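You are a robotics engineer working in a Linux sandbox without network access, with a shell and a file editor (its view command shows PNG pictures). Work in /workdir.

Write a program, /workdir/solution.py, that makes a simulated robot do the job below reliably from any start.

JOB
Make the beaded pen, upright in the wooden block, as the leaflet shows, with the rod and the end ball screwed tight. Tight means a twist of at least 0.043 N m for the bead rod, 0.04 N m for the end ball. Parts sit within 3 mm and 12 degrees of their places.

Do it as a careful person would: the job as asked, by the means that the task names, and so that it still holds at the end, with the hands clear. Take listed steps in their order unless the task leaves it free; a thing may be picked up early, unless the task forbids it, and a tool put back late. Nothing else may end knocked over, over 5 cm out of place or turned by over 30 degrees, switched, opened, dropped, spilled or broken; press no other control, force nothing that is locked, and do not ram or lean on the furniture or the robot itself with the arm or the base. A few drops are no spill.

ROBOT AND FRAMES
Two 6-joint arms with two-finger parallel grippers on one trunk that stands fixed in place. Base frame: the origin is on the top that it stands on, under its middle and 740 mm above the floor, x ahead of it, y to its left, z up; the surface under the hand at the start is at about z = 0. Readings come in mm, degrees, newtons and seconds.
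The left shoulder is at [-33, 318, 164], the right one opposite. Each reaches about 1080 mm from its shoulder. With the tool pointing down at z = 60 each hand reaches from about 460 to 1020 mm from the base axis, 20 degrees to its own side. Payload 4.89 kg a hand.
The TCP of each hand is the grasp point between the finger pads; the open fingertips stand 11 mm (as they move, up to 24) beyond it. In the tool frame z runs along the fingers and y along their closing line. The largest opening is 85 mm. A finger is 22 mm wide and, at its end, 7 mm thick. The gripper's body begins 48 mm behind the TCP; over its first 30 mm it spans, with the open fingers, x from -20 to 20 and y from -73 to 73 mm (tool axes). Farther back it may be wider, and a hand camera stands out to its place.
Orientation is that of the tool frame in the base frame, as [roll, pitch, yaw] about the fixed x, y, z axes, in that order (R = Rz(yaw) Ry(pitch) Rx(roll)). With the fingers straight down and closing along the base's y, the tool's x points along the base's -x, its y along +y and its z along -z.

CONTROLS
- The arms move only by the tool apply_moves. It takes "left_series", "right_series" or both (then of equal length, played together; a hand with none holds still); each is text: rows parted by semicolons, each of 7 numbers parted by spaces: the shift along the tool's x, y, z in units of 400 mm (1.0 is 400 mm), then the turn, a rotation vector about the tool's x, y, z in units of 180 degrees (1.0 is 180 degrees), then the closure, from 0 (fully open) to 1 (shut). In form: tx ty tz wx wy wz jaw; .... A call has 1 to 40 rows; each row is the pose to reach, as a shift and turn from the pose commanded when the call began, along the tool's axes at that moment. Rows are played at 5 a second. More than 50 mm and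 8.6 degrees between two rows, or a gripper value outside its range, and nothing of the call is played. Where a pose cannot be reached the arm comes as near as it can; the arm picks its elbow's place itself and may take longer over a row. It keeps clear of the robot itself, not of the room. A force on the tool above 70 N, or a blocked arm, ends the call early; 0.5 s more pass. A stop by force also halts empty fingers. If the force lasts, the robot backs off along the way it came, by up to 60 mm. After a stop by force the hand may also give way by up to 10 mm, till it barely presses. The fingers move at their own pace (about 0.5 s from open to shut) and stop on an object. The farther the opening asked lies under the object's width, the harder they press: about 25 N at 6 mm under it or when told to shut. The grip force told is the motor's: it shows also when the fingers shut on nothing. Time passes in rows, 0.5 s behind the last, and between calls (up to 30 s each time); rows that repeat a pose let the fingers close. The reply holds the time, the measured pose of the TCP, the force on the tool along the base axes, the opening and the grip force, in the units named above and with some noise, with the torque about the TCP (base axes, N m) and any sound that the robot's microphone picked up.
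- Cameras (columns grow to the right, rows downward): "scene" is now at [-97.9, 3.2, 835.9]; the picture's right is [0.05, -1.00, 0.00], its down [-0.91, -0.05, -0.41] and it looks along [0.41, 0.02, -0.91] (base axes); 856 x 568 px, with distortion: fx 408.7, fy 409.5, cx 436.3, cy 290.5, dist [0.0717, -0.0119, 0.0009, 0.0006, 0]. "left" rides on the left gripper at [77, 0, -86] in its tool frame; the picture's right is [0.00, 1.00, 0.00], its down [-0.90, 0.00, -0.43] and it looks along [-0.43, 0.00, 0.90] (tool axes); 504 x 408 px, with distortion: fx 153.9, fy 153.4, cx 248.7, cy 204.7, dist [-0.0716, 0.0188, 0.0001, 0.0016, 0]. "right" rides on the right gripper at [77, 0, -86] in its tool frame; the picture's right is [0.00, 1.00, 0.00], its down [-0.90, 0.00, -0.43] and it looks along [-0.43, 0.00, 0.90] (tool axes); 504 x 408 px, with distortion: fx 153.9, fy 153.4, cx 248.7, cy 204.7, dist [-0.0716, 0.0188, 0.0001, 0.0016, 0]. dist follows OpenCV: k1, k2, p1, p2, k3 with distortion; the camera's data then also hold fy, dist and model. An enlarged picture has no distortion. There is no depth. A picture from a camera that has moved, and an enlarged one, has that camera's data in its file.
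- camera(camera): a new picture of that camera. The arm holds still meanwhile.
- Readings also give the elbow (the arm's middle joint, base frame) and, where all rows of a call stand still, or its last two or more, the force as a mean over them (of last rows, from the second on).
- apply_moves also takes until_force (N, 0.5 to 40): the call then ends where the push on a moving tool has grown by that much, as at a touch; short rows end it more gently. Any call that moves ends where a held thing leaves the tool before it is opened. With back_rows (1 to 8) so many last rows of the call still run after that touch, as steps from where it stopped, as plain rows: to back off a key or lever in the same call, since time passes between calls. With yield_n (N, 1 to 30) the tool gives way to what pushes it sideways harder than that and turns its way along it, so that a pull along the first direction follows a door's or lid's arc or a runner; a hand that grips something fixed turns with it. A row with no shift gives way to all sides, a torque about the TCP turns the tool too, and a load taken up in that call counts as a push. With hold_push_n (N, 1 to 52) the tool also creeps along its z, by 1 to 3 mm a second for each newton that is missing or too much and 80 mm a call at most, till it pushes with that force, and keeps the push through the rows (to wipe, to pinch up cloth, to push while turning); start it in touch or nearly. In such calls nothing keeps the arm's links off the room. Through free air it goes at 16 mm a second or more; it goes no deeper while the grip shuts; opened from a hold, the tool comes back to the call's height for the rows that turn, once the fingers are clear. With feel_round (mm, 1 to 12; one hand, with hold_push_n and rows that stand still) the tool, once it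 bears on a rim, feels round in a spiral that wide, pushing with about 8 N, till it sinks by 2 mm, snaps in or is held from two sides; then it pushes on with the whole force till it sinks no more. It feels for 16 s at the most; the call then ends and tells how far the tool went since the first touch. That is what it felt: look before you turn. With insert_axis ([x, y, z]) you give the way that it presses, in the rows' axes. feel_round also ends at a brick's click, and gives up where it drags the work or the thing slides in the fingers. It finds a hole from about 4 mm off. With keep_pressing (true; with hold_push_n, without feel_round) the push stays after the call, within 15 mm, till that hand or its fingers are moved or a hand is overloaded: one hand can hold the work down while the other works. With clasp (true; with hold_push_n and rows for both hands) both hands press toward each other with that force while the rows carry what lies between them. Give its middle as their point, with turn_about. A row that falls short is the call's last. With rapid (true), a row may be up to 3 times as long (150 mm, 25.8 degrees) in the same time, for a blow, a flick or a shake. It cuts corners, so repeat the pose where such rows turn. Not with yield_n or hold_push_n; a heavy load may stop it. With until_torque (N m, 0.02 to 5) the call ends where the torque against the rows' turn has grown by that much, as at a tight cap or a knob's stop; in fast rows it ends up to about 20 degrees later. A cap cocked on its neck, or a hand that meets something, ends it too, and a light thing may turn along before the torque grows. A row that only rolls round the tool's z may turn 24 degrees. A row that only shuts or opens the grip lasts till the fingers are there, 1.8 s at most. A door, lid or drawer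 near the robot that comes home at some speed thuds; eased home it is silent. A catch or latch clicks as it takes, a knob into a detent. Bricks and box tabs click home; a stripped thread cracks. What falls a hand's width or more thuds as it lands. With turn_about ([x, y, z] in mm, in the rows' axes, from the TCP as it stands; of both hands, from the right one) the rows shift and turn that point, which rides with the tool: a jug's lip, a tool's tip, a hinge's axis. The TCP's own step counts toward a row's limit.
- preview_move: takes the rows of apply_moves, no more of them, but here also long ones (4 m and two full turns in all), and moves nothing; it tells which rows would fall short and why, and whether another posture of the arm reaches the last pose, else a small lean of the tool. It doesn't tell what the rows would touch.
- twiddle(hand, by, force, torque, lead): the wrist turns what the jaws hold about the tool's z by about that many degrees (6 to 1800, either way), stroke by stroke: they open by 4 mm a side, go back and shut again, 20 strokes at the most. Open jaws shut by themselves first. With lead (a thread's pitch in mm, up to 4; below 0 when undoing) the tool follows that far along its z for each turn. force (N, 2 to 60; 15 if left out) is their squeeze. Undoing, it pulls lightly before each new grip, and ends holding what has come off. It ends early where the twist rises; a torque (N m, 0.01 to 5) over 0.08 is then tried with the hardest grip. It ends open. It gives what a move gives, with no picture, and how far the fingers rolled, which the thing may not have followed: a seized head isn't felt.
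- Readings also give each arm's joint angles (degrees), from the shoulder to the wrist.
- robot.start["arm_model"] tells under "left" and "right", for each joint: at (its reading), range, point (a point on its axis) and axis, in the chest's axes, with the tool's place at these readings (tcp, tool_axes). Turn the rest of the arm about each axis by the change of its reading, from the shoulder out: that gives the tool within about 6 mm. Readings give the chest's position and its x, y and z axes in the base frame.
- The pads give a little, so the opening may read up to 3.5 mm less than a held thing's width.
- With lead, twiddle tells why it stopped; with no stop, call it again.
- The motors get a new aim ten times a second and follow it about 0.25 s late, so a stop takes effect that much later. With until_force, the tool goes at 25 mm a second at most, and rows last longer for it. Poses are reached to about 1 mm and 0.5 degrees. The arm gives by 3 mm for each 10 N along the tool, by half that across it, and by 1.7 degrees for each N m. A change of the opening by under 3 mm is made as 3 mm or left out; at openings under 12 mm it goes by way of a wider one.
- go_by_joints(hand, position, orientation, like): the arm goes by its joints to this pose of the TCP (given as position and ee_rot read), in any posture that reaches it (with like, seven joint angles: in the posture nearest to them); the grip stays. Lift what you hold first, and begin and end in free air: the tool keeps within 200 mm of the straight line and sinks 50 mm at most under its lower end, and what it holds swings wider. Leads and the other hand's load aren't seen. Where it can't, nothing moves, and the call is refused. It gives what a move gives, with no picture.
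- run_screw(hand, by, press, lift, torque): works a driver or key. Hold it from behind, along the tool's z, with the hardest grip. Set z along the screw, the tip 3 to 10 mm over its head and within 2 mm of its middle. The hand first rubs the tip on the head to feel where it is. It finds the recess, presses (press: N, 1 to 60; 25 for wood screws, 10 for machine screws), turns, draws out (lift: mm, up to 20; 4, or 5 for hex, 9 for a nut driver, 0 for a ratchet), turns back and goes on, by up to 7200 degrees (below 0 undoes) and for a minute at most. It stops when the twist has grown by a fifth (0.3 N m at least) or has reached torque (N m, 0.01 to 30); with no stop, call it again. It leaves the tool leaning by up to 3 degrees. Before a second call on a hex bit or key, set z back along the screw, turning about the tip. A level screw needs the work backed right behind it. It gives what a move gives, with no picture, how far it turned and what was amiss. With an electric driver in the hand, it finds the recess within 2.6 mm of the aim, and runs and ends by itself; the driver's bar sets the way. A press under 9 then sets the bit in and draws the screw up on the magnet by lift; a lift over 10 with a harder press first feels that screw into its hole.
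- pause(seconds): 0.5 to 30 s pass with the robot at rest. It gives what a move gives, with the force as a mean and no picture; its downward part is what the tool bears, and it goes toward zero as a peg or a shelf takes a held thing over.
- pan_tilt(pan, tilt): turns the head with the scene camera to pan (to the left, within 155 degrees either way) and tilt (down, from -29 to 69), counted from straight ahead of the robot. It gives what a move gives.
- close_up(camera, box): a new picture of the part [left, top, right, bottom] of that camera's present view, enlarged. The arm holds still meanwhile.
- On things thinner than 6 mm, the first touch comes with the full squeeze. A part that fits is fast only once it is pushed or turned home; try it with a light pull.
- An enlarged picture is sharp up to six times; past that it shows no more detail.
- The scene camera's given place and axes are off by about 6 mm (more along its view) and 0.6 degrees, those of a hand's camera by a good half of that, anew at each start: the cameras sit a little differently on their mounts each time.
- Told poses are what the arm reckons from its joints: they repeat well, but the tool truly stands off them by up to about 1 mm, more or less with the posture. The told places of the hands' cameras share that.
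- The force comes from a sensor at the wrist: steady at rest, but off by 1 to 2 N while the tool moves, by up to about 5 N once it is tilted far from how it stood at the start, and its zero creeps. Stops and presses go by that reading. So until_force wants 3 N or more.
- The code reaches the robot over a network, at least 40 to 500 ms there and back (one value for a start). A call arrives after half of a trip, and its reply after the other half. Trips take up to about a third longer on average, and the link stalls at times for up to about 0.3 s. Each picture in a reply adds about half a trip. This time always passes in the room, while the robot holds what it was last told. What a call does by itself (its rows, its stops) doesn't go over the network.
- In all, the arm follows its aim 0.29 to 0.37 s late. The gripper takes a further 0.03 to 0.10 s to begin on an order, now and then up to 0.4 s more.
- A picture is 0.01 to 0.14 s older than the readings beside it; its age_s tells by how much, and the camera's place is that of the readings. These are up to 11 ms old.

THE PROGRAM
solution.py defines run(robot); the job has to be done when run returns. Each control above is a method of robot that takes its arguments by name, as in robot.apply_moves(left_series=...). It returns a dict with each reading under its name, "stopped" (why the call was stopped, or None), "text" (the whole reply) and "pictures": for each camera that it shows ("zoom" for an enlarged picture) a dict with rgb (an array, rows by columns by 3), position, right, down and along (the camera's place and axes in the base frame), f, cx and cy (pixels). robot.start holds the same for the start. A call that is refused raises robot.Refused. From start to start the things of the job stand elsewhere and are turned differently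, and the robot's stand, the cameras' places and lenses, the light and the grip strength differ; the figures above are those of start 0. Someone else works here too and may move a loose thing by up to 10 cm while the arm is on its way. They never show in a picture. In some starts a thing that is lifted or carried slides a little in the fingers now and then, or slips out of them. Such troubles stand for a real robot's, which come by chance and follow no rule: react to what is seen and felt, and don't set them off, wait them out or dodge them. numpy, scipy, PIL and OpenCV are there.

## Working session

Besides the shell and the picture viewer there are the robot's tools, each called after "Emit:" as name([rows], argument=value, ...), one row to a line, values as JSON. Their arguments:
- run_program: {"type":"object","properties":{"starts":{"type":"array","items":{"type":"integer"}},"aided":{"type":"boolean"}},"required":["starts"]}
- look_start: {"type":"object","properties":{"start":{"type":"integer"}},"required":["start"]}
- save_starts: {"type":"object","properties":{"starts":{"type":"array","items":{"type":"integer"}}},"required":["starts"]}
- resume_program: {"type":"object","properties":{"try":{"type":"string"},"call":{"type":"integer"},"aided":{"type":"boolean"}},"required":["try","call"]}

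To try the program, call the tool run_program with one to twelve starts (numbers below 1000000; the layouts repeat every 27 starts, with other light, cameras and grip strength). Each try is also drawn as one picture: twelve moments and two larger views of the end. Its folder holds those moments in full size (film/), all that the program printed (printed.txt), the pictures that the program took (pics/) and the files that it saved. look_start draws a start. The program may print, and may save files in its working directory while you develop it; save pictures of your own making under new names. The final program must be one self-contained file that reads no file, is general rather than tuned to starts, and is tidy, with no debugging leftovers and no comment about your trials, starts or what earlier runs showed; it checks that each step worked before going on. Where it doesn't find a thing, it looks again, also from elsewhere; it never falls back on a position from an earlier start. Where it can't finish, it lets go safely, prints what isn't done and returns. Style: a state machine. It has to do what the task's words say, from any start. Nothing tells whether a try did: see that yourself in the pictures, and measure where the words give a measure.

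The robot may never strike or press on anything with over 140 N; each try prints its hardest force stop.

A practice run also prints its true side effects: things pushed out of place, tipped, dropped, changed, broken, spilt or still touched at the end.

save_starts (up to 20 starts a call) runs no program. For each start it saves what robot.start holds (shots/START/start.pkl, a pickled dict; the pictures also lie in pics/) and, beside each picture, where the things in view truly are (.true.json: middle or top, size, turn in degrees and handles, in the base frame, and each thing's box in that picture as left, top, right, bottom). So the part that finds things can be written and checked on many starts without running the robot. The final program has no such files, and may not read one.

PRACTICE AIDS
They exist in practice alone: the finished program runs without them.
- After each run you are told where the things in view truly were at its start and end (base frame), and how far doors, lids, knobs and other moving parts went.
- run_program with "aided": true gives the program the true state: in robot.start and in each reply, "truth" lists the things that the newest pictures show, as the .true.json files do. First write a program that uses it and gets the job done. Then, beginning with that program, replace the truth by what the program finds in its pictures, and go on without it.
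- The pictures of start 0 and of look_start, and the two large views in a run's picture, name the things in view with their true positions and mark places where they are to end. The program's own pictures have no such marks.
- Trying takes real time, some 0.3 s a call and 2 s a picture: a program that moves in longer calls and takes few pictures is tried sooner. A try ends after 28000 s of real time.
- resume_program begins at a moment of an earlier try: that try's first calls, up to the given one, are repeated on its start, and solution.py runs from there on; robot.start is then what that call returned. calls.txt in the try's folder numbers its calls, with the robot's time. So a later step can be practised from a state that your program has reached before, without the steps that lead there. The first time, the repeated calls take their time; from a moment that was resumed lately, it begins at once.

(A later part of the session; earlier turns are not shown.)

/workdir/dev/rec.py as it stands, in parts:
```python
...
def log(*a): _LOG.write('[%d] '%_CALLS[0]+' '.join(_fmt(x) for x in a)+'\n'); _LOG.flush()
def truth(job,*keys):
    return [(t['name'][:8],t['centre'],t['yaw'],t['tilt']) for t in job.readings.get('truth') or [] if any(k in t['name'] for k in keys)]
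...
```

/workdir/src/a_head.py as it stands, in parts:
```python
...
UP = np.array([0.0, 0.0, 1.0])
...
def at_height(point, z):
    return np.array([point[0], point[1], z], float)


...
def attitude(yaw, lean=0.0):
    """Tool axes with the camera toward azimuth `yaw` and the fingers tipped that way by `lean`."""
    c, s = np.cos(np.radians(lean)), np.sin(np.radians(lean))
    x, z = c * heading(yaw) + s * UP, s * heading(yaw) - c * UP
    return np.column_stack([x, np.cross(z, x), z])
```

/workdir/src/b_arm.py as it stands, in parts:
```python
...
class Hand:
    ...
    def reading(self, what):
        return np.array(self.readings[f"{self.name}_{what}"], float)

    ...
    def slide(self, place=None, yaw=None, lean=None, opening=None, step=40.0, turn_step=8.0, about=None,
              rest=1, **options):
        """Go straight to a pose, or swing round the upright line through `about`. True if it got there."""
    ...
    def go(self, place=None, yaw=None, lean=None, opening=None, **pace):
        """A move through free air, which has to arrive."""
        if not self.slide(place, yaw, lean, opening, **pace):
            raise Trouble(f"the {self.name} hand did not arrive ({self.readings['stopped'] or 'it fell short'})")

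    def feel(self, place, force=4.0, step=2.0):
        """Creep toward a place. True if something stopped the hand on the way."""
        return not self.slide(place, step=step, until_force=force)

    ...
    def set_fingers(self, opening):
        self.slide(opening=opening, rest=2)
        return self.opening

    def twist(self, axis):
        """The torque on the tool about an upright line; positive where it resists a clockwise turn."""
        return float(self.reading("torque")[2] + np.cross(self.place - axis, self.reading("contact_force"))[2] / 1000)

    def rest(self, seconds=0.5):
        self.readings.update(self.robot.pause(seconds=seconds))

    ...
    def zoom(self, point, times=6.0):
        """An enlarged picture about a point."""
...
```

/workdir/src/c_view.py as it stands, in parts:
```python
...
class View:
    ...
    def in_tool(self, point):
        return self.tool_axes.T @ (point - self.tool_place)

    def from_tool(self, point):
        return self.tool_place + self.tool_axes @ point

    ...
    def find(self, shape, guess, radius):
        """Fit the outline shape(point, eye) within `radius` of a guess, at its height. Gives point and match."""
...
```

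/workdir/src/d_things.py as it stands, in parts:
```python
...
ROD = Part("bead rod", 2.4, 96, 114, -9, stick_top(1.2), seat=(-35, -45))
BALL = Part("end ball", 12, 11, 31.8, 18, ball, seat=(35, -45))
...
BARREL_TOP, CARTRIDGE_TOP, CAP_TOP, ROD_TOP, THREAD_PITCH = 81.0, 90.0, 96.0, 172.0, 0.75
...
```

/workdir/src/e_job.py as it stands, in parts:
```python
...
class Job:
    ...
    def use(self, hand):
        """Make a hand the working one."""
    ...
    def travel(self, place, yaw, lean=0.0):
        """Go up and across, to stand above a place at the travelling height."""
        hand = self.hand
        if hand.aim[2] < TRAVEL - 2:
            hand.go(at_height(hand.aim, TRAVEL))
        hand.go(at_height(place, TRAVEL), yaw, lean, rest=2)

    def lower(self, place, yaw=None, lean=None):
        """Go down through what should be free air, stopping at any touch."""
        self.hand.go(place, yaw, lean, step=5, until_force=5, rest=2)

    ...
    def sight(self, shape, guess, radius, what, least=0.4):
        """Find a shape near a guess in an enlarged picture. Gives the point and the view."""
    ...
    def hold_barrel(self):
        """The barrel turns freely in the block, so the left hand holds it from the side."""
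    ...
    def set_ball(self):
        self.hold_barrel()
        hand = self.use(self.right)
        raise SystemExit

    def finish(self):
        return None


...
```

```bash
cd /workdir && cat src/e_job.py; cat dev/build.py dev/rec.py
```

```text
# --------------------------------------------------------------------------- the job

TRAVEL = 235.0
LOOKOUTS = [(290, -30, 400), (330, -130, 380), (330, 70, 380), (260, -30, 340)]
HOLD_HEIGHT, HOLD_LEAN, HOLD_REACH = 61.5, 73.0, 16.0


class Job:
    """The state machine. Each state is a method that returns the next state."""

    def __init__(self, robot):
        self.robot, self.readings = robot, dict(robot.start)
        self.left, self.right = (Hand(robot, name, self.readings) for name in SIDE)
        self.hand = self.left
        self.step = 0
        self.layout, self.stock, self.surveys = {}, [], 0
        self.pen = self.leaflet_foot = self.held = None
        self.holding_barrel = False

    @property
    def part(self):
        return LEAFLET[self.step]

    # ---- getting about

    def other(self, hand):
        return self.left if hand is self.right else self.right

    def park(self, hand):
        """Fold an arm up by its own base, out of the other's way."""
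        if not hand.parked:
            side = SIDE[hand.name]
            hand.go(at_height(hand.aim, max(hand.aim[2], TRAVEL)))
            hand.go([200, side * 170, 520], 180 - side * 45, 0)
            hand.go([20, side * 240, 570], 180 - side * 70)
            hand.parked = True

    def use(self, hand):
        """Make a hand the working one."""
        if not self.holding_barrel:
            self.park(self.other(hand))
        if hand.parked:
            side = SIDE[hand.name]
            hand.go([200, side * 170, 520], 180 - side * 45)
        hand.parked, self.hand = False, hand
        return hand

    def travel(self, place, yaw, lean=0.0):
        """Go up and across, to stand above a place at the travelling height."""
        hand = self.hand
        if hand.aim[2] < TRAVEL - 2:
            hand.go(at_height(hand.aim, TRAVEL))
        hand.go(at_height(place, TRAVEL), yaw, lean, rest=2)

    def lower(self, place, yaw=None, lean=None):
        """Go down through what should be free air, stopping at any touch."""
        self.hand.go(place, yaw, lean, step=5, until_force=5, rest=2)

    def obstacles(self, hand, pen=True):
        found = [MAST - [0, 0, 0, 15], self.other(hand).posture().whole + [0, 0, 0, 15]]
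        found += [capsule([self.leaflet_foot, y, 0], [self.leaflet_foot + 134, y, 265], 12)
                  for y in self.leaflet_middle + np.arange(-240, 241, 30)]
        if pen:
            found.append(capsule(at_height(self.pen, BLOCK_TOP), at_height(self.pen, ROD_TOP + 8), 12))
        return np.vstack(found)

    def choose_grip(self, point, reach, leans, pen=True):
        """A yaw and lean with which the working hand has room to hold a thing at a point."""
        hand, options = self.hand, []
        obstacles, neutral = self.obstacles(hand, pen), hand.posture(point).neutral_yaw
        for lean in leans:
            for yaw in neutral + np.arange(-150, 151, 10):
                place = point - reach * attitude(yaw, lean)[:, 2]
                room = min(hand.posture(p, yaw, lean).room(obstacles) for p in (place, place + 60 * UP))
                options.append((min(room, 30) - 0.03 * abs(yaw - neutral) - 0.5 * abs(lean), yaw, lean, place))
        for merit, yaw, lean, place in sorted(options, key=lambda option: -option[0])[:25]:
            above = at_height(place, TRAVEL)
            halfway = ((hand.aim + above) / 2, (hand.yaw + yaw) / 2, lean)
            if merit > -20 and hand.can_reach([halfway, (above, yaw, lean), (place, yaw, lean)]):
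                log('grip', yaw, lean, merit)
                return yaw, lean
        raise Trouble(f"the {hand.name} hand finds no room at {np.round(point)}")

    # ---- looking

    def look_round(self, wanted):
        """Find the block and the boards from above, from one lookout after another till `wanted` shows."""
        hand = self.hand
        for _ in LOOKOUTS:
            if hand.aim[2] < TRAVEL - 2:
                hand.go(at_height(hand.aim, TRAVEL))
            hand.go(LOOKOUTS[self.surveys % len(LOOKOUTS)], 180, 0, rest=2)
            view = hand.look()
            table = view.plan(MAP_CORNER, MAP_SHAPE, 0, MAP_PITCH)
            hand.white = np.median(table[table.min(axis=2) > 0], axis=0)
            self.layout = survey(view)
            log('layout', self.layout)
            if "block" in self.layout and wanted in self.layout:
                self.pen = self.layout["block"][0]
                return
            self.surveys += 1
        raise Trouble(f"the {wanted} cannot be seen")

    def sight(self, shape, guess, radius, what, least=0.4):
        """Find a shape near a guess in an enlarged picture. Gives the point and the view."""
        view = self.hand.zoom(guess)
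        point, match = view.find(shape, guess, radius)
        log('sight', what, point, point - guess, match, view)
        if match < least:
            raise Trouble(f"the {what} is not where it should be")
        return point, view

    def calibrate(self, hand):
        """Learn how the camera sits on a hand by looking at the block's hole from all round."""
        self.use(hand)
        self.look_round("block")
        spot, sightings = at_height(self.pen, BLOCK_TOP), []
        neutral = hand.posture(spot + 50 * UP).neutral_yaw
        self.travel(spot, neutral)

        def misses(x):
            hand.camera_shift, hand.camera_turn = x[:3], Rotation.from_rotvec(x[3:6], degrees=True).as_matrix()
            found = []
            for view, pixel in sightings:
                view.correct(hand.camera_shift, hand.camera_turn)
                found += list((view.pixels(at_height(x[6:], BLOCK_TOP)) - pixel) / view.lens["f"]
                              * np.linalg.norm(spot - view.eye))
            return np.concatenate([found, x[:3] / 30, x[3:6] / 3.5])

        for turn, height, back in ((0, 200, 0), (-90, 130, 0), (-90, 85, 0), (0, 85, 60), (0, 85, 0),
                                   (90, 85, 0), (90, 160, 60)):
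            hand.go(at_height(spot, height) - back * heading(neutral + turn), neutral + turn, rest=2)
            point, view = self.sight(hole, spot, 14 if len(sightings) < 2 else 5, "block's hole", 0.55)
            sightings.append((view, view.pixels(point)))
            fit = least_squares(misses, [0, 0, 0, 0, 0, 0, *spot[:2]])
            worst, spot = np.abs(misses(fit.x)[:-6]).max(), at_height(fit.x[6:], BLOCK_TOP)
        log('calibration', hand.name, fit.x, worst)
        if worst > 0.6:
            hand.camera_shift, hand.camera_turn = np.zeros(3), np.eye(3)
            raise Trouble("the views of the block's hole do not agree")
        self.pen = spot

    def take_stock(self):
        """Tell which bead stands on each peg of the bead board."""
        hand, board = self.hand, self.layout["beads"]
        self.travel(board[0] + [25, 50, 0], hand.posture(at_height(board[0], TRAVEL)).neutral_yaw + 60)
        self.stock = []
        for seat in BEAD_SEATS:
            view = hand.zoom(on_board(board, seat, PINK.mark))
            kinds = [(*recognise(view, hand.white, bead, on_board(board, seat, bead.mark), 10), bead)
                     for bead in dict.fromkeys(BEADS)]
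            point, match, bead = max(kinds, key=lambda kind: kind[1])
            log('stock', seat, bead.name, match, point, view)
            if match > 0.4:
                self.stock.append((match, bead, point))

    # ---- the states

    def start(self):
        for hand in (self.left, self.right):
            hand.go(at_height(hand.aim, max(hand.aim[2], 400)), opening=30)
        self.calibrate(self.left)
        # The leaflet stands behind the block, and the arms keep out of that space.
        self.leaflet_foot, self.leaflet_middle = self.pen[0] + 185, self.pen[1] + 60
        self.calibrate(self.right)
        return self.locate

    def locate(self):
        """Find where the next part stands."""
        part = self.part
        self.use(self.left if part in BEADS else self.right)
        if part in BEADS:
            if not any(bead is part for _, bead, _ in self.stock):
                self.look_round("beads")
                self.take_stock()
            choices = [entry for entry in self.stock if entry[1] is part]
            if not choices:
                raise Trouble(f"there is no {part.name} on the board")
            best = max(choices, key=lambda entry: entry[0])
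            self.stock = [entry for entry in self.stock if entry is not best]
            self.source = best[2]
        else:
            self.look_round("parts")
            self.source = on_board(self.layout["parts"], part.seat, part.mark)
        return self.pick

    def pick(self):
        part, hand, point = self.part, self.hand, self.source
        yaw, lean = self.choose_grip(point, part.reach, (0, -10, -20) if part in BEADS else (0,))
        along = attitude(yaw, lean)[:, 2]
        hand.jaw = 1 - 30 / FULL_OPENING
        self.travel(point - 42 * along, yaw, lean)
        for radius in (10, 3):
            view = hand.zoom(point)
            found, match = recognise(view, hand.white, part, point, radius)
            log('pick', part.name, found, found - point, match, view)
            if match < 0.35:
                raise Trouble(f"the {part.name} is not where it should be")
            point = found
            if radius == 10:
                self.lower(point - 42 * along)
        reach = part.reach + abs(lean) / 10
        self.lower(point - reach * along)
        view = hand.zoom(point)
        hand.set_fingers(0)
        log('gripped', hand.opening, hand.reading('gripper_force'), hand.reading('contact_force'))
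        if abs(hand.opening - part.width) > 2:
            raise Trouble(f"the fingers shut to {hand.opening:.1f} mm on the {part.name}")
        self.held = view.in_tool(point)
        hand.zoom(point)
        hand.go(hand.aim + 40 * UP, step=8)
        return {BARREL: self.seat_barrel, CARTRIDGE: self.seat_cartridge, ROD: self.set_rod,
                BALL: self.set_ball}.get(part, self.thread_bead)

    def present(self, z, back=0.0):
        """Bring the held part's point to the height z over the pen, or `back` short of it."""
        hand = self.hand
        yaw, lean = self.choose_grip(at_height(self.pen, z - 30), self.held[2], (round(hand.lean),), pen=False)
        place = at_height(self.pen, z) - attitude(yaw, lean) @ self.held - back * heading(yaw)
        self.travel(place, yaw, lean)
        self.lower(place)

    def let_go(self):
        self.hand.set_fingers(self.part.width + 8)
        self.held = None

    def next_part(self):
        print(f"{self.part.name}: in place")
        self.step += 1
        return self.locate if self.step < len(LEAFLET) else self.finish

    def seat_barrel(self):
        hand = self.hand
        self.present(BLOCK_TOP + BARREL.height + 14, back=12)
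        self.pen, view = self.sight(hole, at_height(self.pen, BLOCK_TOP), 9, "block's hole", 0.55)
        top = view.from_tool(self.held)
        hand.zoom(top - 55 * UP); hand.zoom(top)
        seat = hand.aim + at_height(self.pen, BARREL_TOP) - top
        hand.go(at_height(seat, hand.aim[2] - 8))
        touched = hand.feel(seat + 3 * UP, step=2)
        log('in', touched, hand.place - seat, hand.reading('contact_force'))
        hand.press(6, 2)
        log('seat', hand.place - seat, hand.reading('contact_force'), self.readings['text'][-420:], truth(self, 'barrel', 'block'))
        self.let_go()
        hand.go(seat + 42 * UP, opening=30, rest=2)
        self.pen, _ = self.sight(barrel_top, at_height(self.pen, BARREL_TOP), 3, "barrel")
        return self.next_part()

    def seat_cartridge(self):
        hand = self.hand
        self.present(BARREL_TOP + CARTRIDGE.height + 14, back=10)
        self.pen, view = self.sight(barrel_top, at_height(self.pen, BARREL_TOP), 9, "barrel")
        top = view.from_tool(self.held)
        hand.zoom(top - 70 * UP); hand.zoom(top)
        seat = hand.aim + at_height(self.pen, CARTRIDGE_TOP) - top
        hand.go(at_height(seat, hand.aim[2] - 8))
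        touched = hand.feel(seat + 3.5 * UP, step=3)
        log('seat', touched, hand.place - seat, hand.reading('contact_force'))
        self.let_go()
        hand.go(seat + 30 * UP, opening=30, rest=2)
        self.sight(CARTRIDGE.shape, at_height(self.pen, CARTRIDGE_TOP), 3, "cartridge", 0)
        return self.next_part()

    def set_rod(self):
        hand = self.hand
        self.present(BARREL_TOP + ROD.height + 26, back=10)
        self.pen, view = self.sight(barrel_top, at_height(self.pen, BARREL_TOP), 9, "barrel")
        cap, view = self.sight(rod_cap, view.from_tool(self.held) - (ROD_TOP - CAP_TOP) * UP, 6, "rod's cap", 0.2)
        seat = hand.aim + at_height(self.pen, CAP_TOP + 3 * THREAD_PITCH) - cap
        hand.go(at_height(seat, hand.aim[2] - 8))
        self.lower(seat + 6 * UP)
        touched = hand.feel(seat - 3 * UP, 3, step=0.5)
        log('seat', touched, hand.place - seat, hand.reading('contact_force'))
        self.let_go()
        hand.go(seat + 52 * UP, opening=30, rest=2)
        self.sight(ROD.shape, at_height(self.pen, ROD_TOP + 3 * THREAD_PITCH), 4, "rod's tip", 0)
        return self.screw_rod

    def hold_barrel(self):
        """The barrel turns freely in the block, so the left hand holds it from the side."""
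        hand = self.use(self.left)
        obstacles, axis = self.obstacles(hand, pen=False), at_height(self.pen, HOLD_HEIGHT)

        def room(yaw):
            along = attitude(yaw, HOLD_LEAN)[:, 2]
            return min(hand.posture(axis - (HOLD_REACH + back) * along + rise * UP, yaw, HOLD_LEAN).room(obstacles)
                       for back, rise in ((0, 0), (40, 0), (40, 160)))
        yaw = max(range(215, 261, 5), key=lambda yaw: min(room(yaw), 60) - 0.2 * abs(yaw - 240))
        log('hold', yaw, [round(room(y)) for y in range(215, 261, 5)])
        along = attitude(yaw, HOLD_LEAN)[:, 2]
        ready = axis - (HOLD_REACH + 40) * along
        hand.go(at_height(ready, 340), yaw, 0, opening=36)
        hand.go(at_height(ready, 280), yaw, HOLD_LEAN)
        hand.go(at_height(ready, 200))
        self.lower(ready)
        foot, view = self.sight(barrel_foot, at_height(self.pen, BLOCK_TOP), 5, "barrel", 0.3)
        self.lower(hand.aim + at_height(foot, HOLD_HEIGHT) - view.from_tool([0, 0, HOLD_REACH]))
        hand.zoom(axis)
        hand.set_fingers(0)
        self.holding_barrel = True
        log('holds', hand.opening, hand.reading('gripper_force'), hand.reading('contact_force'))
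        hand.zoom(axis + 20 * UP)

    def release_barrel(self):
        self.park(self.right)
        hand = self.hand = self.left
        hand.set_fingers(30)
        self.holding_barrel = False
        hand.go(hand.aim - 40 * hand.aim_axes[:, 2], step=15)
        hand.go(at_height(hand.aim, 280))
        hand.go(at_height(hand.aim, 340), lean=0)

    def find_tip(self, z):
        """Place the rod's tip from two sides. The hand ends above it."""
        hand, sightings = self.hand, []
        tip = at_height(self.pen, z)
        neutral = hand.posture(tip).neutral_yaw
        for yaw in (neutral + 30, neutral + 120):
            self.travel(tip, yaw)
            point, view = self.sight(ROD.shape, tip, 7, "rod's tip", 0.25)
            sightings.append((view, point))
        tip, miss = crossing(sightings)
        log('tip', tip, miss)
        return tip

    def screw_rod(self):
        self.hold_barrel()
        hand = self.use(self.right)
        tip = self.find_tip(ROD_TOP + 3 * THREAD_PITCH)
        first = hand.yaw
        place = at_height(tip, ROD_TOP - 6)
        self.lower(place)
        for stroke in range(6):
            hand.set_fingers(0)
            log('stroke', hand.opening, hand.reading('contact_force'), hand.twist(tip))
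            hand.go(hand.aim - 0.6 * UP, first - 240)
            log('   end', hand.opening, hand.reading('contact_force'), hand.twist(tip), truth(self, 'rod', 'barrel'))
            hand.set_fingers(16)
            if stroke < 5:
                hand.go(place - min(0.5 * stroke, 2.2) * UP, first)
        tip = self.find_tip(ROD_TOP)
        return self.tighten_rod

    def tighten_rod(self):
        hand = self.hand
        obstacles = self.obstacles(hand, pen=False)
        cap, _ = self.sight(rod_cap, at_height(self.pen, CAP_TOP), 4, "rod's cap", 0.2)
        axis = at_height(cap, CAP_TOP - 4)

        def pose(yaw):
            return axis - 18 * attitude(yaw, -25)[:, 2], yaw, -25

        def room(first):
            return min(hand.posture(*pose(first - turned), 16).room(obstacles) for turned in (0, 30, 60))
        first = max(range(200, 341, 10), key=room)
        log('tighten', first, [round(room(y)) for y in range(200, 341, 10)])
        hand.jaw = 1 - 24 / FULL_OPENING
        self.travel(*pose(first))
        self.lower(*pose(first))
        hand.zoom(axis)
        zero = hand.twist(axis)
        hand.set_fingers(0)
        log('cap', hand.opening, hand.reading('contact_force'), hand.twist(axis) - zero)
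        for _ in range(12):
            hand.go(yaw=hand.yaw - 5, about=axis, turn_step=2.5, rest=2)
            log('   turn', hand.yaw, hand.reading('contact_force'), hand.twist(axis) - zero, truth(self, 'rod', 'barrel'))
        hand.set_fingers(24)
        log('   open', hand.twist(axis) - zero)
        hand.go(at_height(hand.aim, TRAVEL), step=15)
        self.release_barrel()
        return self.next_part()

    def thread_bead(self):
        part, hand = self.part, self.hand
        stack = CAP_TOP + sum(bead.height for bead in LEAFLET[3:self.step])
        self.present(ROD_TOP + part.width + 10)
        tip = at_height(self.pen, ROD_TOP)
        for radius in (8, 2):
            tip, view = self.sight(ROD.shape, tip, radius, "rod's tip", 0.2)
            bead, match = view.find(part.shape, view.from_tool(self.held), 3)
            log('held', view.in_tool(bead), self.held, match)
            above = hand.aim + at_height(tip - bead, 0)
            hand.go(above - 2 * UP, rest=2)
        under_palm = ROD_TOP - 43
        release = at_height(above, max(under_palm, stack + 2 + FINGERTIP + abs(hand.lean) / 5))
        touched = hand.feel(above + (ROD_TOP - part.height / 2 - 5 - bead[2]) * UP, 3, step=1.5)
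        log('thread', touched, hand.reading('contact_force'))
        hand.zoom(tip)
        touched = hand.feel(release, 3, step=4)
        log('thread', touched, hand.reading('contact_force'))
        self.let_go()
        hand.go(at_height(hand.aim, ROD_TOP + 36), opening=30, rest=2)
        self.sight(part.shape, at_height(tip, stack + part.height / 2), 4, part.name, 0)
        log(truth(self, part.name.split()[0], 'rod', 'block'))
        return self.next_part()

    def set_ball(self):
        self.hold_barrel()
        hand = self.use(self.right)
        raise SystemExit

    def finish(self):
        return None


def run(robot):
    job = Job(robot)
    state = job.start
    while state:
        log('==', state.__name__, job.readings["time"])
        state = state()
# build.py [run call]  -> dev solution.py, optionally resuming from a state boundary
import sys,glob,pickle,re
src=''.join(open(f).read() for f in sorted(glob.glob('/workdir/src/*.py')))
st=src[src.index('# ---- the states'):]
states=[m for m in re.findall(r'    def (\w+)\(self\):',st) if re.search(r'self\.%s\b(?!\()'%m,src) and m!='part']
extra='\nSTATES=%r\n'%states
if len(sys.argv)>2:
    sn=pickle.load(open(f'/workdir/runs/{sys.argv[1]}/snaps.pkl','rb')); c=int(sys.argv[2])
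    extra+='RESUME=%r\n'%((c,sn[c]),); print('resume',sn[c][0])
    v=[r['pic'] for r in pickle.load(open('/workdir/runs/017_start16/views.pkl','rb')) if 'dist' in r['pic']]
    extra+='LENS=%r\n'%{h:{k:(list(map(float,p[k])) if k=='dist' else p[k]) for k in('f','fy','cx','cy','dist')} for h,p in zip(('left','right'),v)}
open('/workdir/solution.py','w').write(src+extra+open('/workdir/dev/rec.py').read())
# ---- dev recorder
import pickle, sys as _sys
np.set_printoptions(precision=2,suppress=True,linewidth=200)
_REC=[]; _TAG=['']; _LOG=open('log.txt','w'); _JOB=[]; _CALLS=[0]
_V0=View.__init__
def _vinit(self,picture,hand):
    _V0(self,picture,hand)
    names=[]; f=_sys._getframe(2)
    while f and len(names)<4: names.append(f.f_code.co_name); f=f.f_back
    pic=dict(picture); pic['rgb']=cv2.imencode('.png',picture['rgb'])[1]
    self.idx=len(_REC); j=_JOB[0] if _JOB else None
    _REC.append(dict(pic=pic,hand=hand.name,place=hand.place,axes=hand.axes,shift=hand.camera_shift,turn=hand.camera_turn,white=hand.white,w=hand.opening,tag=_TAG[0],who=names,step=j and j.step,held=j and j.held,pen=j and j.pen,time=hand.readings.get('time'),finds=[]))
View.__init__=_vinit
View.__repr__=lambda s:'#%d'%s.idx
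_F0=View.find
def _find(self,shape,guess,radius):
    r=_F0(self,shape,guess,radius); _REC[self.idx]['finds'].append((np.array(guess),radius,r[0],r[1],shape(r[0],self.eye))); return r
View.find=_find
def _fmt(a):
    if isinstance(a,(float,np.floating)): return '%.3g'%a if abs(a)<1 else '%.1f'%a
    return str(a)
def log(*a): _LOG.write('[%d] '%_CALLS[0]+' '.join(_fmt(x) for x in a)+'\n'); _LOG.flush()
def truth(job,*keys):
    return [(t['name'][:8],t['centre'],t['yaw'],t['tilt']) for t in job.readings.get('truth') or [] if any(k in t['name'] for k in keys)]
_J0=Job.__init__
def _jinit(self,robot): _JOB.append(self); _J0(self,robot)
Job.__init__=_jinit
class _Spy:
    def __init__(s,r):
        s._r=r; s.start=dict(r.start); s.Refused=r.Refused
        if 'RESUME' in globals(): s.start['pictures']={h:dict(l,rgb=np.zeros((408,504,3))) for h,l in LENS.items()}
    def __getattr__(s,n):
        f=getattr(s._r,n)
        def g(**k):
            _CALLS[0]+=1; r=f(**k)
            if r.get('stopped'): log('  STOP',n,r['stopped'][:90],r[_JOB[0].hand.name+'_position'],r[_JOB[0].hand.name+'_contact_force'])
            if n=='apply_moves':
                if 'as far as' in r['text']: log('  SHORT',r['text'][r['text'].index('as far as'):][:160].split('\n')[0])
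                for l in r['text'].split('\n'):
                    if 'sound' in l or 'heard' in l or 'microphone' in l: log('  SOUND',l[:160])
            return r
        return g
_S0=Job.__dict__
_run=run
def _snap(job):
    keep=lambda o:{k:v for k,v in o.__dict__.items() if k not in('robot','readings','left','right','hand')}
    d=keep(job); d['stock']=[(m,b.name,p) for m,b,p in job.stock]
    return pickle.dumps(dict(job=d,left=keep(job.left),right=keep(job.right),hand=job.hand.name))
_SNAPS={}
for _n in [n for n in STATES]:
    def _wrap(f):
        def g(self):
            _SNAPS[_CALLS[0]]=(f.__name__,_snap(self)); return f(self)
        g.__name__=f.__name__; return g
    setattr(Job,_n,_wrap(getattr(Job,_n)))
if 'RESUME' in globals():
    def _resume(self):
        name,blob=RESUME[1]; d=pickle.loads(blob); self.__dict__.update(d['job'])
        self.stock=[(m,[b for b in BEADS if b.name==n][0],p) for m,n,p in self.stock]
        self.left.__dict__.update(d['left']); self.right.__dict__.update(d['right']); self.hand=getattr(self,d['hand'])
        _CALLS[0]=RESUME[0]; return getattr(self,name)
    Job.start=_resume
def run(robot):
    try: _run(_Spy(robot))
    finally: pickle.dump(_REC,open('views.pkl','wb')); pickle.dump(_SNAPS,open('snaps.pkl','wb'))
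```

```bash
cd /workdir && ls runs runs/023_start16 && tail -30 runs/023_start16/log.txt | cut -c1-260; cat dev/sv.py; cat dev/lv.py
```

```text
runs:
002_start1
003_start1
004_start0
005_start0
006_start0
007_start0
008_start0
009_start0
010_start0
011_start0
012_start0
013_start2
014_start2
015_start2
016_start16
016_start19
016_start2
017_start16
018_start16
019_start16
020_start16
021_start16
022_start16
023_start16

runs/023_start16:
calls.txt
film
film.png
log.txt
pics
printed.txt
snaps.pkl
solution.py
views.pkl
[365] grip 110.6 0 30.0
[368]    tint pink bead 0.849 304.3 0.155 1.2
[368] pick pink bead [ 188.37 -301.86   31.  ] [0.17 0.27 0.  ] 0.849 #83
[370]    tint pink bead 0.719 336.8 0.499 0.84
[370] pick pink bead [ 188.57 -302.2    31.  ] [ 0.2  -0.35  0.  ] 0.719 #84
[373] gripped 12.0 21.6 [-0.4  0.3  0.4]
[375] == thread_bead 665.5
[376] grip 113.5 0 30.0
[380] sight rod's tip [125.73 -60.2  172.  ] [ 2.73 -0.2   0.  ] 0.85 #87
[380] held [ 0.44 -0.3  17.29] [ 0.22 -0.67 17.3 ] 0.54
[382] sight rod's tip [125.84 -60.23 172.  ] [ 0.1  -0.03  0.  ] 0.861 #88
[382] held [ 0.47 -0.28 17.29] [ 0.22 -0.67 17.3 ] 0.564
[384] thread False [-0.8  0.5  0.4]
[386] thread False [-0.8  1.   0.5]
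[389] sight pink bead [126.58 -60.95 159.  ] [ 0.75 -0.72  0.  ] 0.699 #90
[389] [('wooden p', [126.0, -61.0, 23.0], -112.0, 0), ('pink bea', [125.0, -61.0, 100.0], -119.0, 0), ('pink bea', [126.0, -60.0, 160.0], -101.0, 0), ('bead rod', [126.0, -61.0, 124.0], -124.0, 0)]
[389] == locate 684.3
[395] board 0.226 [  60. -429.] 135.0 -0.0354
[395] board 0.679 [ 198. -252.] 80.0 -0.0137
[395] board 0.709 [180. 168.] 72.5 -0.673
[395] layout {'block': (array([126., -60.,   0.]), 70.0), 'beads': (array([ 198., -252.,    0.]), np.float64(260.0)), 'parts': (array([180., 168.,   0.]), np.float64(252.5))}
[395] == pick 694.9
[396] grip 249.8 0 30.0
[398] pick end ball [126.53 149.7   31.8 ] [-0.03  1.55  0.  ] 0.769 #92
[400] pick end ball [126.97 149.75  31.8 ] [0.43 0.05 0.  ] 0.863 #93
[403] gripped 11.7 21.8 [0.2 0.9 0.6]
[405] == set_ball 715.1
[409] hold 240 [-38, -24, -10, 7, 26, 32, 28, -1000, -1000, -1000]
[414] sight barrel [126.89 -59.23  46.  ] [0.89 0.77 0.  ] 0.739 #96
[417] holds 12.0 21.9 [ 1.1  0.9 -1. ]
# sv.py run idx... : montage of recorded views with fitted outlines
exec(open('/workdir/dev/lv.py').read())
run=sys.argv[1]; R=pickle.load(open(f'/workdir/runs/{run}/views.pkl','rb'))
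idx=[]; opts=[a for a in sys.argv[2:] if a[0].isalpha()]
for a in sys.argv[2:]:
    if a[0].isalpha(): continue
    if ':' in a: x,y=a.split(':'); idx+=list(range(int(x),min(int(y or 9999),len(R))))
    else: idx.append(int(a)%len(R))
ims=[]
for i in idx:
    v=mk(R[i]); im=img(v)
    if 'crop' in opts:
        ims.append(cv2.resize(im[104:304,152:352],(400,400),interpolation=cv2.INTER_CUBIC))
        if 'raw' not in opts:
            for f in R[i]['finds']: draw(ims[-1],v,f[4],k=2,o=(304,208))
        continue
    if 'raw' not in opts:
        for f in R[i]['finds']: draw(im,v,f[4])
    ims.append(im)
n=len(ims); cols=min(n,3 if n in(5,6,9) else 4 if n<=12 else 5)
sz=(400,400) if 'crop' in opts else (504,408) if cols<=3 else (420,340)
if cols==5: sz=(sz[0]*4//5,sz[1]*4//5)
mont(ims,cols,'/workdir/tmp/a.png',sz,['%d %s'%(i,[w for w in R[i]['who'] if w not in('sight','g','run')][0]) for i in idx])
# load recorded views
import sys,pickle,types,numpy as np,cv2,glob
_src=''.join(open(f).read() for f in sorted(glob.glob('/workdir/src/*.py')))
exec(compile(_src,'src','exec'),globals())
def mk(r,corr=True):
    pic=dict(r['pic']); pic['rgb']=cv2.imdecode(pic['rgb'],1)
    h=types.SimpleNamespace(place=r['place'],axes=r['axes'],camera_shift=r['shift'] if corr else np.zeros(3),camera_turn=r['turn'] if corr else np.eye(3),name=r['hand'],opening=r['w'])
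    v=View(pic,h); v.r=r; v.tag=r['tag']; v.hand=r['hand']; return v
def load(run): return [mk(r) for r in pickle.load(open(f'/workdir/runs/{run}/views.pkl','rb'))]
def img(v): return np.ascontiguousarray(v.rgb.astype(np.uint8)[...,::-1])
def draw(im,v,curves,col=(0,255,0),r=1,k=1,o=(0,0)):
    for w,c in curves:
        for p in v.pixels(c): cv2.circle(im,(int(round(((p[0]+.5)*k-.5-o[0])*16)),int(round(((p[1]+.5)*k-.5-o[1])*16))),r*12,col if w>0 else (0,0,255),-1,cv2.LINE_AA,4)
def mont(ims,cols,out,size=(420,340),labels=None):
    o=[]
    for k,i in enumerate(ims):
        i=cv2.resize(i,size,interpolation=cv2.INTER_AREA if i.shape[1]>size[0] else cv2.INTER_CUBIC)
        if labels: cv2.putText(i,str(labels[k]),(4,14),0,.45,(0,255,255),1)
        o.append(i)
    while len(o)%cols:o.append(np.zeros_like(o[0]))
    cv2.imwrite(out,np.vstack([np.hstack(o[i:i+cols]) for i in range(0,len(o),cols)]))
np.set_printoptions(precision=2,suppress=True,linewidth=160)

def crop(v,p,outl=(),half=80,k=2.5,dy=0):
    c=v.pixels(p).astype(int)+[0,dy]; im=np.pad(img(v),((600,600),(600,600),(0,0)))[c[1]+600-half:c[1]+600+half,c[0]+600-half:c[0]+600+half]
    im=cv2.resize(im,None,fx=k,fy=k,interpolation=cv2.INTER_CUBIC); draw(im,v,outl,k=k,o=(c-half)*k); return im
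```

View /workdir/start0/pics/000_scene.png

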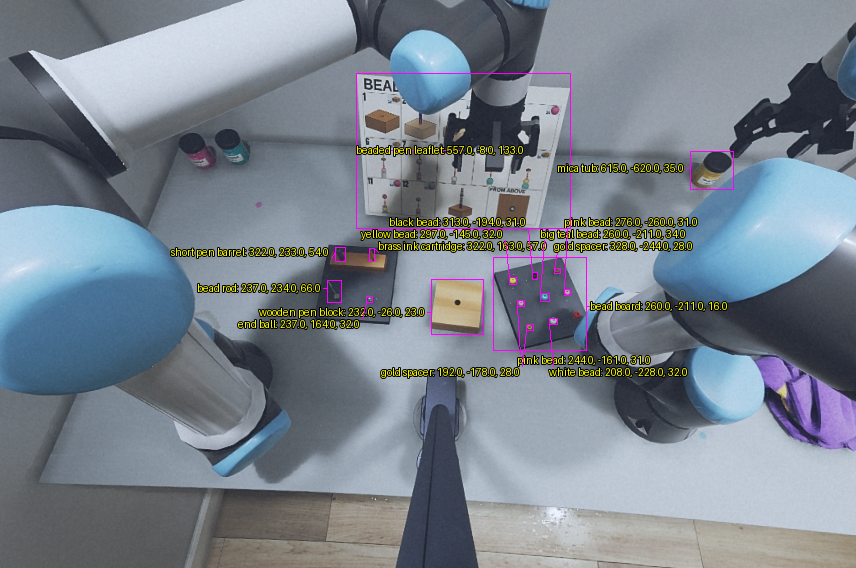

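```bash
cd /workdir && python3 dev/sv.py 023_start16 87 88 89 90 93 94 95 96 98 && tail -12 runs/023_start16/calls.txt | cut -c1-200
```

```text
408 722.0 s apply_moves
409 724.0 s apply_moves
410 727.8 s apply_moves
411 730.8 s apply_moves
412 732.2 s apply_moves
413 738.4 s apply_moves
414 738.5 s close_up
415 741.3 s apply_moves
416 741.4 s close_up
417 743.0 s apply_moves
418 743.1 s close_up
419 745.1 s apply_moves
```

View /workdir/tmp/a.png

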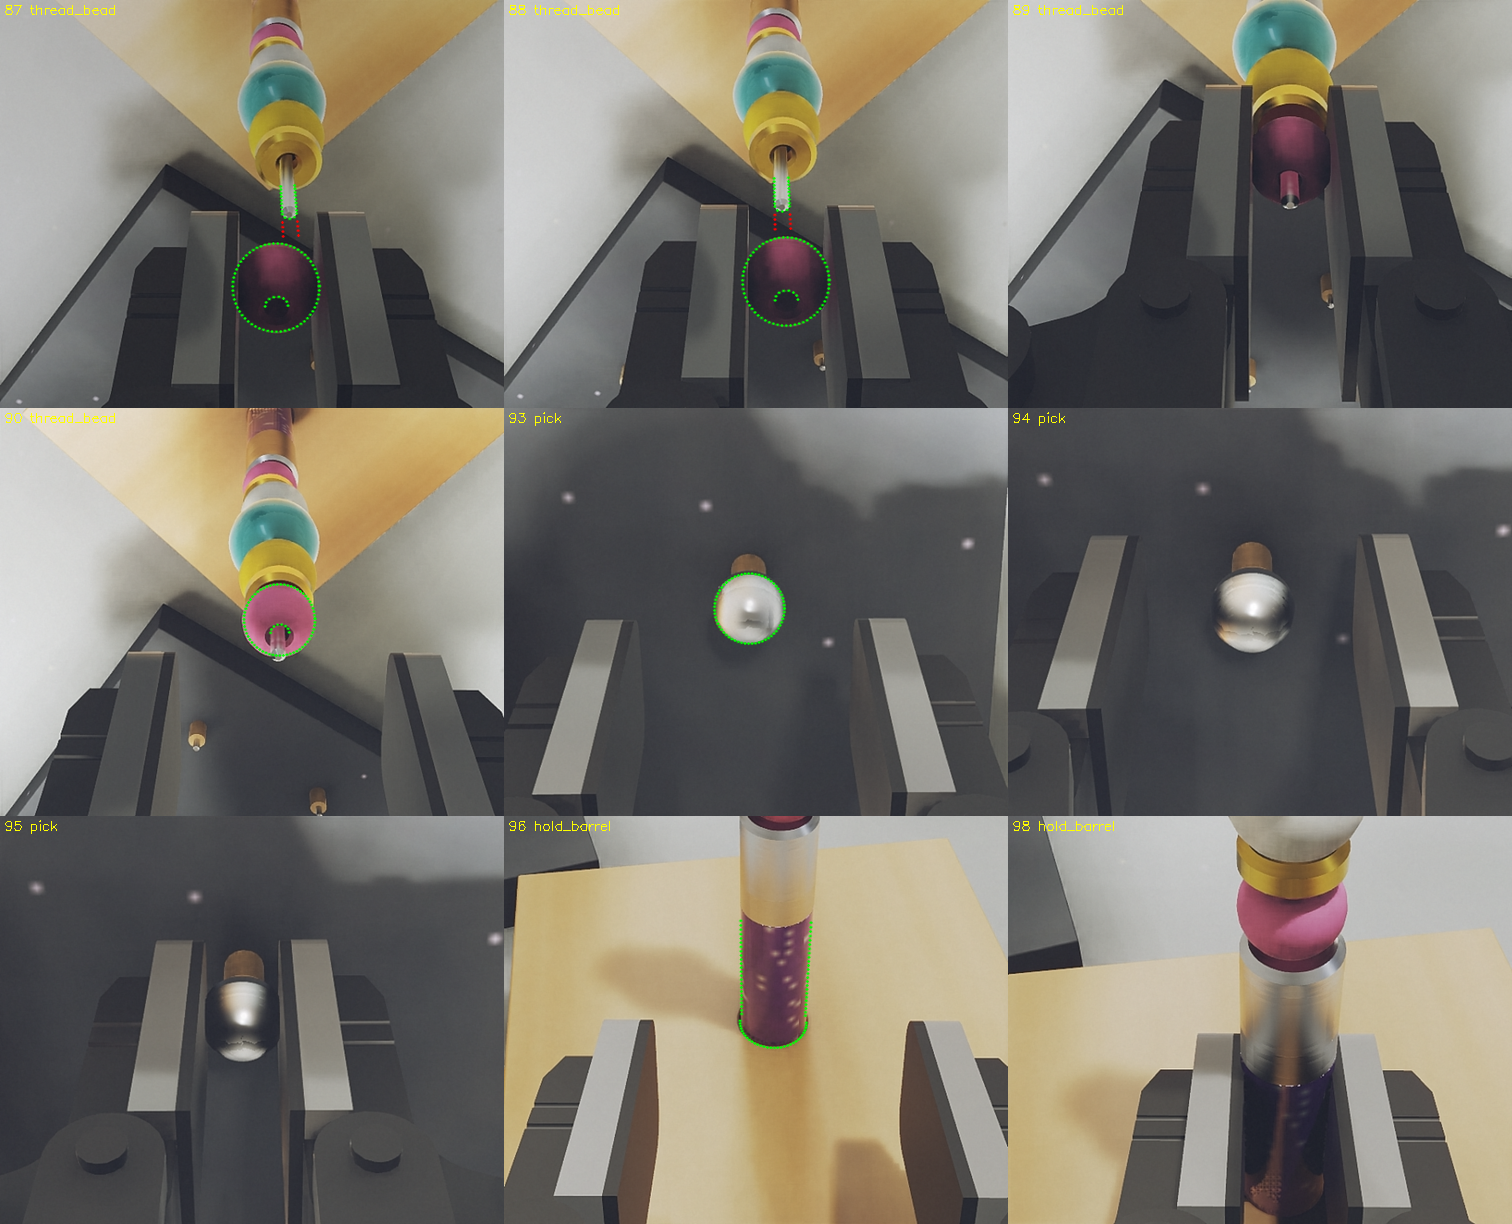

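```bash
cd /workdir && python3 - <<'E'
s=open('src/e_job.py').read()
a=s.index('    def set_ball(self):'); b=s.index('    def finish(self):')
s=s[:a]+'''    def set_ball(self):
        self.hold_barrel()
        hand = self.use(self.right)
        tip = at_height(self.pen, ROD_TOP)
        yaw = 330
        place = at_height(self.pen, ROD_TOP + 24) - attitude(yaw) @ self.held
        self.travel(place, yaw)
        self.lower(place)
        for radius in (6, 2):
            tip, view = self.sight(ROD.shape, tip, radius, "rod's tip", 0.2)
            bead, match = view.find(BALL.shape, view.from_tool(self.held), 3)
            log('held', view.in_tool(bead), self.held, match)
            bead = view.from_tool(self.held)
            above = hand.aim + at_height(tip - bead, 0)
            hand.go(above - 2 * UP, rest=2)
        self.lower(above + (ROD_TOP + 8 - bead[2]) * UP)
        hand.zoom(tip)
        touched = hand.feel(above + (ROD_TOP - 6 - bead[2]) * UP, 3, step=0.5)
        log('ball', touched, hand.place + hand.axes @ self.held, hand.reading('contact_force'), truth(self, 'ball', 'rod', 'barrel'))
        hand.zoom(tip)
        hand.rest()
        log('ball', hand.place + hand.axes @ self.held, hand.reading('contact_force'), hand.twist(tip))
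        return self.screw_ball

    def screw_ball(self):
        hand = self.hand
        axis = hand.aim + hand.aim_axes @ self.held
        first = hand.yaw
        for stroke in range(8):
            for _ in range(4):
                ok = hand.slide(hand.aim - 0.125 * UP, hand.yaw - 60, rest=2, until_torque=0.07, turn_step=6)
                log('   turn', ok, hand.yaw, hand.place, hand.reading('contact_force'), hand.twist(axis), truth(self, 'ball', 'rod', 'barrel'))
                if not ok:
                    hand.zoom(axis)
                    raise SystemExit
            hand.set_fingers(20)
            log('   open', hand.twist(axis))
            hand.go(yaw=first)
            hand.zoom(axis)
            hand.set_fingers(0)
            log('   shut', hand.opening, hand.reading('contact_force'), hand.twist(axis))
        raise SystemExit

'''+s[b:]
open('src/e_job.py','w').write(s)
E
python3 dev/build.py 023_start16 405
```

```text
resume set_ball
```

Emit:
resume_program(try="023_start16", call=405, aided=true)

```text
start 16: the program crashed; ended at 720 s after 4 calls; force stops 0; side effects: bp ball is still touched; picture: runs/024_start16/film.png
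truly, at the start (base frame, mm): wooden pen block middle [128.0, -57.0, 23.0], turned -110.0 degrees; short pen barrel middle [229.0, 191.0, 54.0], turned -108.0 degrees; brass ink cartridge middle [209.0, 125.0, 57.0], turned -108.0 degrees; pink bead middle [209.0, -200.0, 31.0], turned -101.0 degrees; gold spacer middle [243.0, -312.0, 28.0], turned -101.0 degrees; white bead middle [145.0, -240.0, 32.0], turned -101.0 degrees; big teal bead middle [199.0, -251.0, 34.0], turned -101.0 degrees; yellow bead middle [263.0, -210.0, 32.0], turned -101.0 degrees; gold spacer middle [155.0, -189.0, 28.0], turned -101.0 degrees; pink bead middle [189.0, -302.0, 31.0], turned -101.0 degrees; bead rod middle [148.0, 217.0, 66.0], turned -108.0 degrees; end ball middle [127.0, 151.0, 32.0], turned -108.0 degrees; beaded pen leaflet middle [441.0, 1.0, 133.0], turned -83.0 degrees; mica tub middle [515.0, -670.0, 35.0], turned -74.0 degrees; black bead middle [253.0, -261.0, 31.0], turned -101.0 degrees; pen parts board middle [181.0, 170.0, 24.0], turned -108.0 degrees
truly, at the end (base frame, mm): wooden pen block middle [126.0, -61.0, 23.0], turned -113.0 degrees; short pen barrel middle [126.0, -61.0, 46.0], turned -118.0 degrees; pink bead middle [147.0, -45.0, 52.0], turned 114.0 degrees; gold spacer middle [243.0, -312.0, 28.0], turned -101.0 degrees; white bead middle [145.0, -240.0, 32.0], turned -101.0 degrees; big teal bead middle [199.0, -251.0, 34.0], turned -101.0 degrees; yellow bead middle [263.0, -210.0, 32.0], turned -101.0 degrees; gold spacer middle [155.0, -189.0, 28.0], turned -101.0 degrees; pink bead middle [189.0, -302.0, 31.0], turned -101.0 degrees; bead rod middle [126.0, -61.0, 124.0], turned -124.0 degrees; end ball middle [21.0, -239.0, 552.0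], turned -108.0 degrees
Traceback (most recent call last):
  File "solution.py", line 1047, in run
    try: _run(_Spy(robot))
         ~~~~^^^^^^^^^^^^^
  File "solution.py", line 979, in run
    state = state()
  File "solution.py", line 1036, in g
    _SNAPS[_CALLS[0]]=(f.__name__,_snap(self)); return f(self)
                                                       ~^^^^^^
  File "solution.py", line 928, in set_ball
    self.hold_barrel()
    ~~~~~~~~~~~~~~~~^^
  File "solution.py", line 811, in hold_barrel
    hand = self.use(self.left)
  File "solution.py", line 574, in use
    hand.go([200, side * 170, 520], 180 - side * 45)
    ~~~~~~~^^^^^^^^^^^^^^^^^^^^^^^^^^^^^^^^^^^^^^^^^
  File "solution.py", line 210, in go
    raise Trouble(f"the {self.name} hand did not arrive ({self.readings['stopped'] or 'it fell short'})")
<run_path>.Trouble: the left hand did not arrive (it fell short)
```

```bash
cd /workdir && cat runs/024_start16/log.txt | cut -c1-250; head -5 runs/024_start16/calls.txt; tail -8 runs/024_start16/calls.txt; wc -l runs/02[34]_start16/calls.txt; head -3 runs/023_start16/calls.txt; grep -n RESUME= runs/023_start16/solution.py | cut -c1-40; grep '==' runs/023_start16/log.txt | head -40 | tr '\n' ';'
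```

```text
[0] == _resume 711.4
[405] == set_ball 711.4
1 1.4 s apply_moves
2 3.2 s apply_moves
3 4.3 s apply_moves
4 7.7 s apply_moves
5 9.7 s apply_moves
402 707.6 s close_up
403 709.3 s apply_moves
404 709.4 s close_up
405 711.4 s apply_moves
406 713.1 s apply_moves
407 716.3 s apply_moves
408 718.3 s apply_moves
409 720.3 s apply_moves
  419 runs/023_start16/calls.txt
  409 runs/024_start16/calls.txt
  828 total
1 1.4 s apply_moves
2 3.2 s apply_moves
3 4.3 s apply_moves
944:RESUME=(72, ('pick', b'\x80\x04\x95\
[0] == _resume 125.1;[72] == pick 125.1;[82] == seat_cartridge 140.1;[94] == locate 157.5;[97] == pick 162.0;[107] == set_rod 180.2;[119] == screw_rod 197.6;[177] == tighten_rod 357.4;[203] == locate 407.5;[215] == pick 415.5;[225] == thread_bead 435.2;[239] == locate 455.9;[239] == pick 455.9;[250] == thread_bead 473.6;[264] == locate 494.0;[264] == pick 494.0;[275] == thread_bead 512.0;[289] == locate 532.9;[289] == pick 532.9;[300] == thread_bead 550.8;[314] == locate 571.8;[314] == pick 571.8;[325] == thread_bead 589.8;[339] == locate 609.7;[339] == pick 609.7;[350] == thread_bead 628.0;[364] == locate 647.0;[364] == pick 647.0;[375] == thread_bead 665.5;[389] == locate 684.3;[395] == pick 694.9;[405] == set_ball 715.1;
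```

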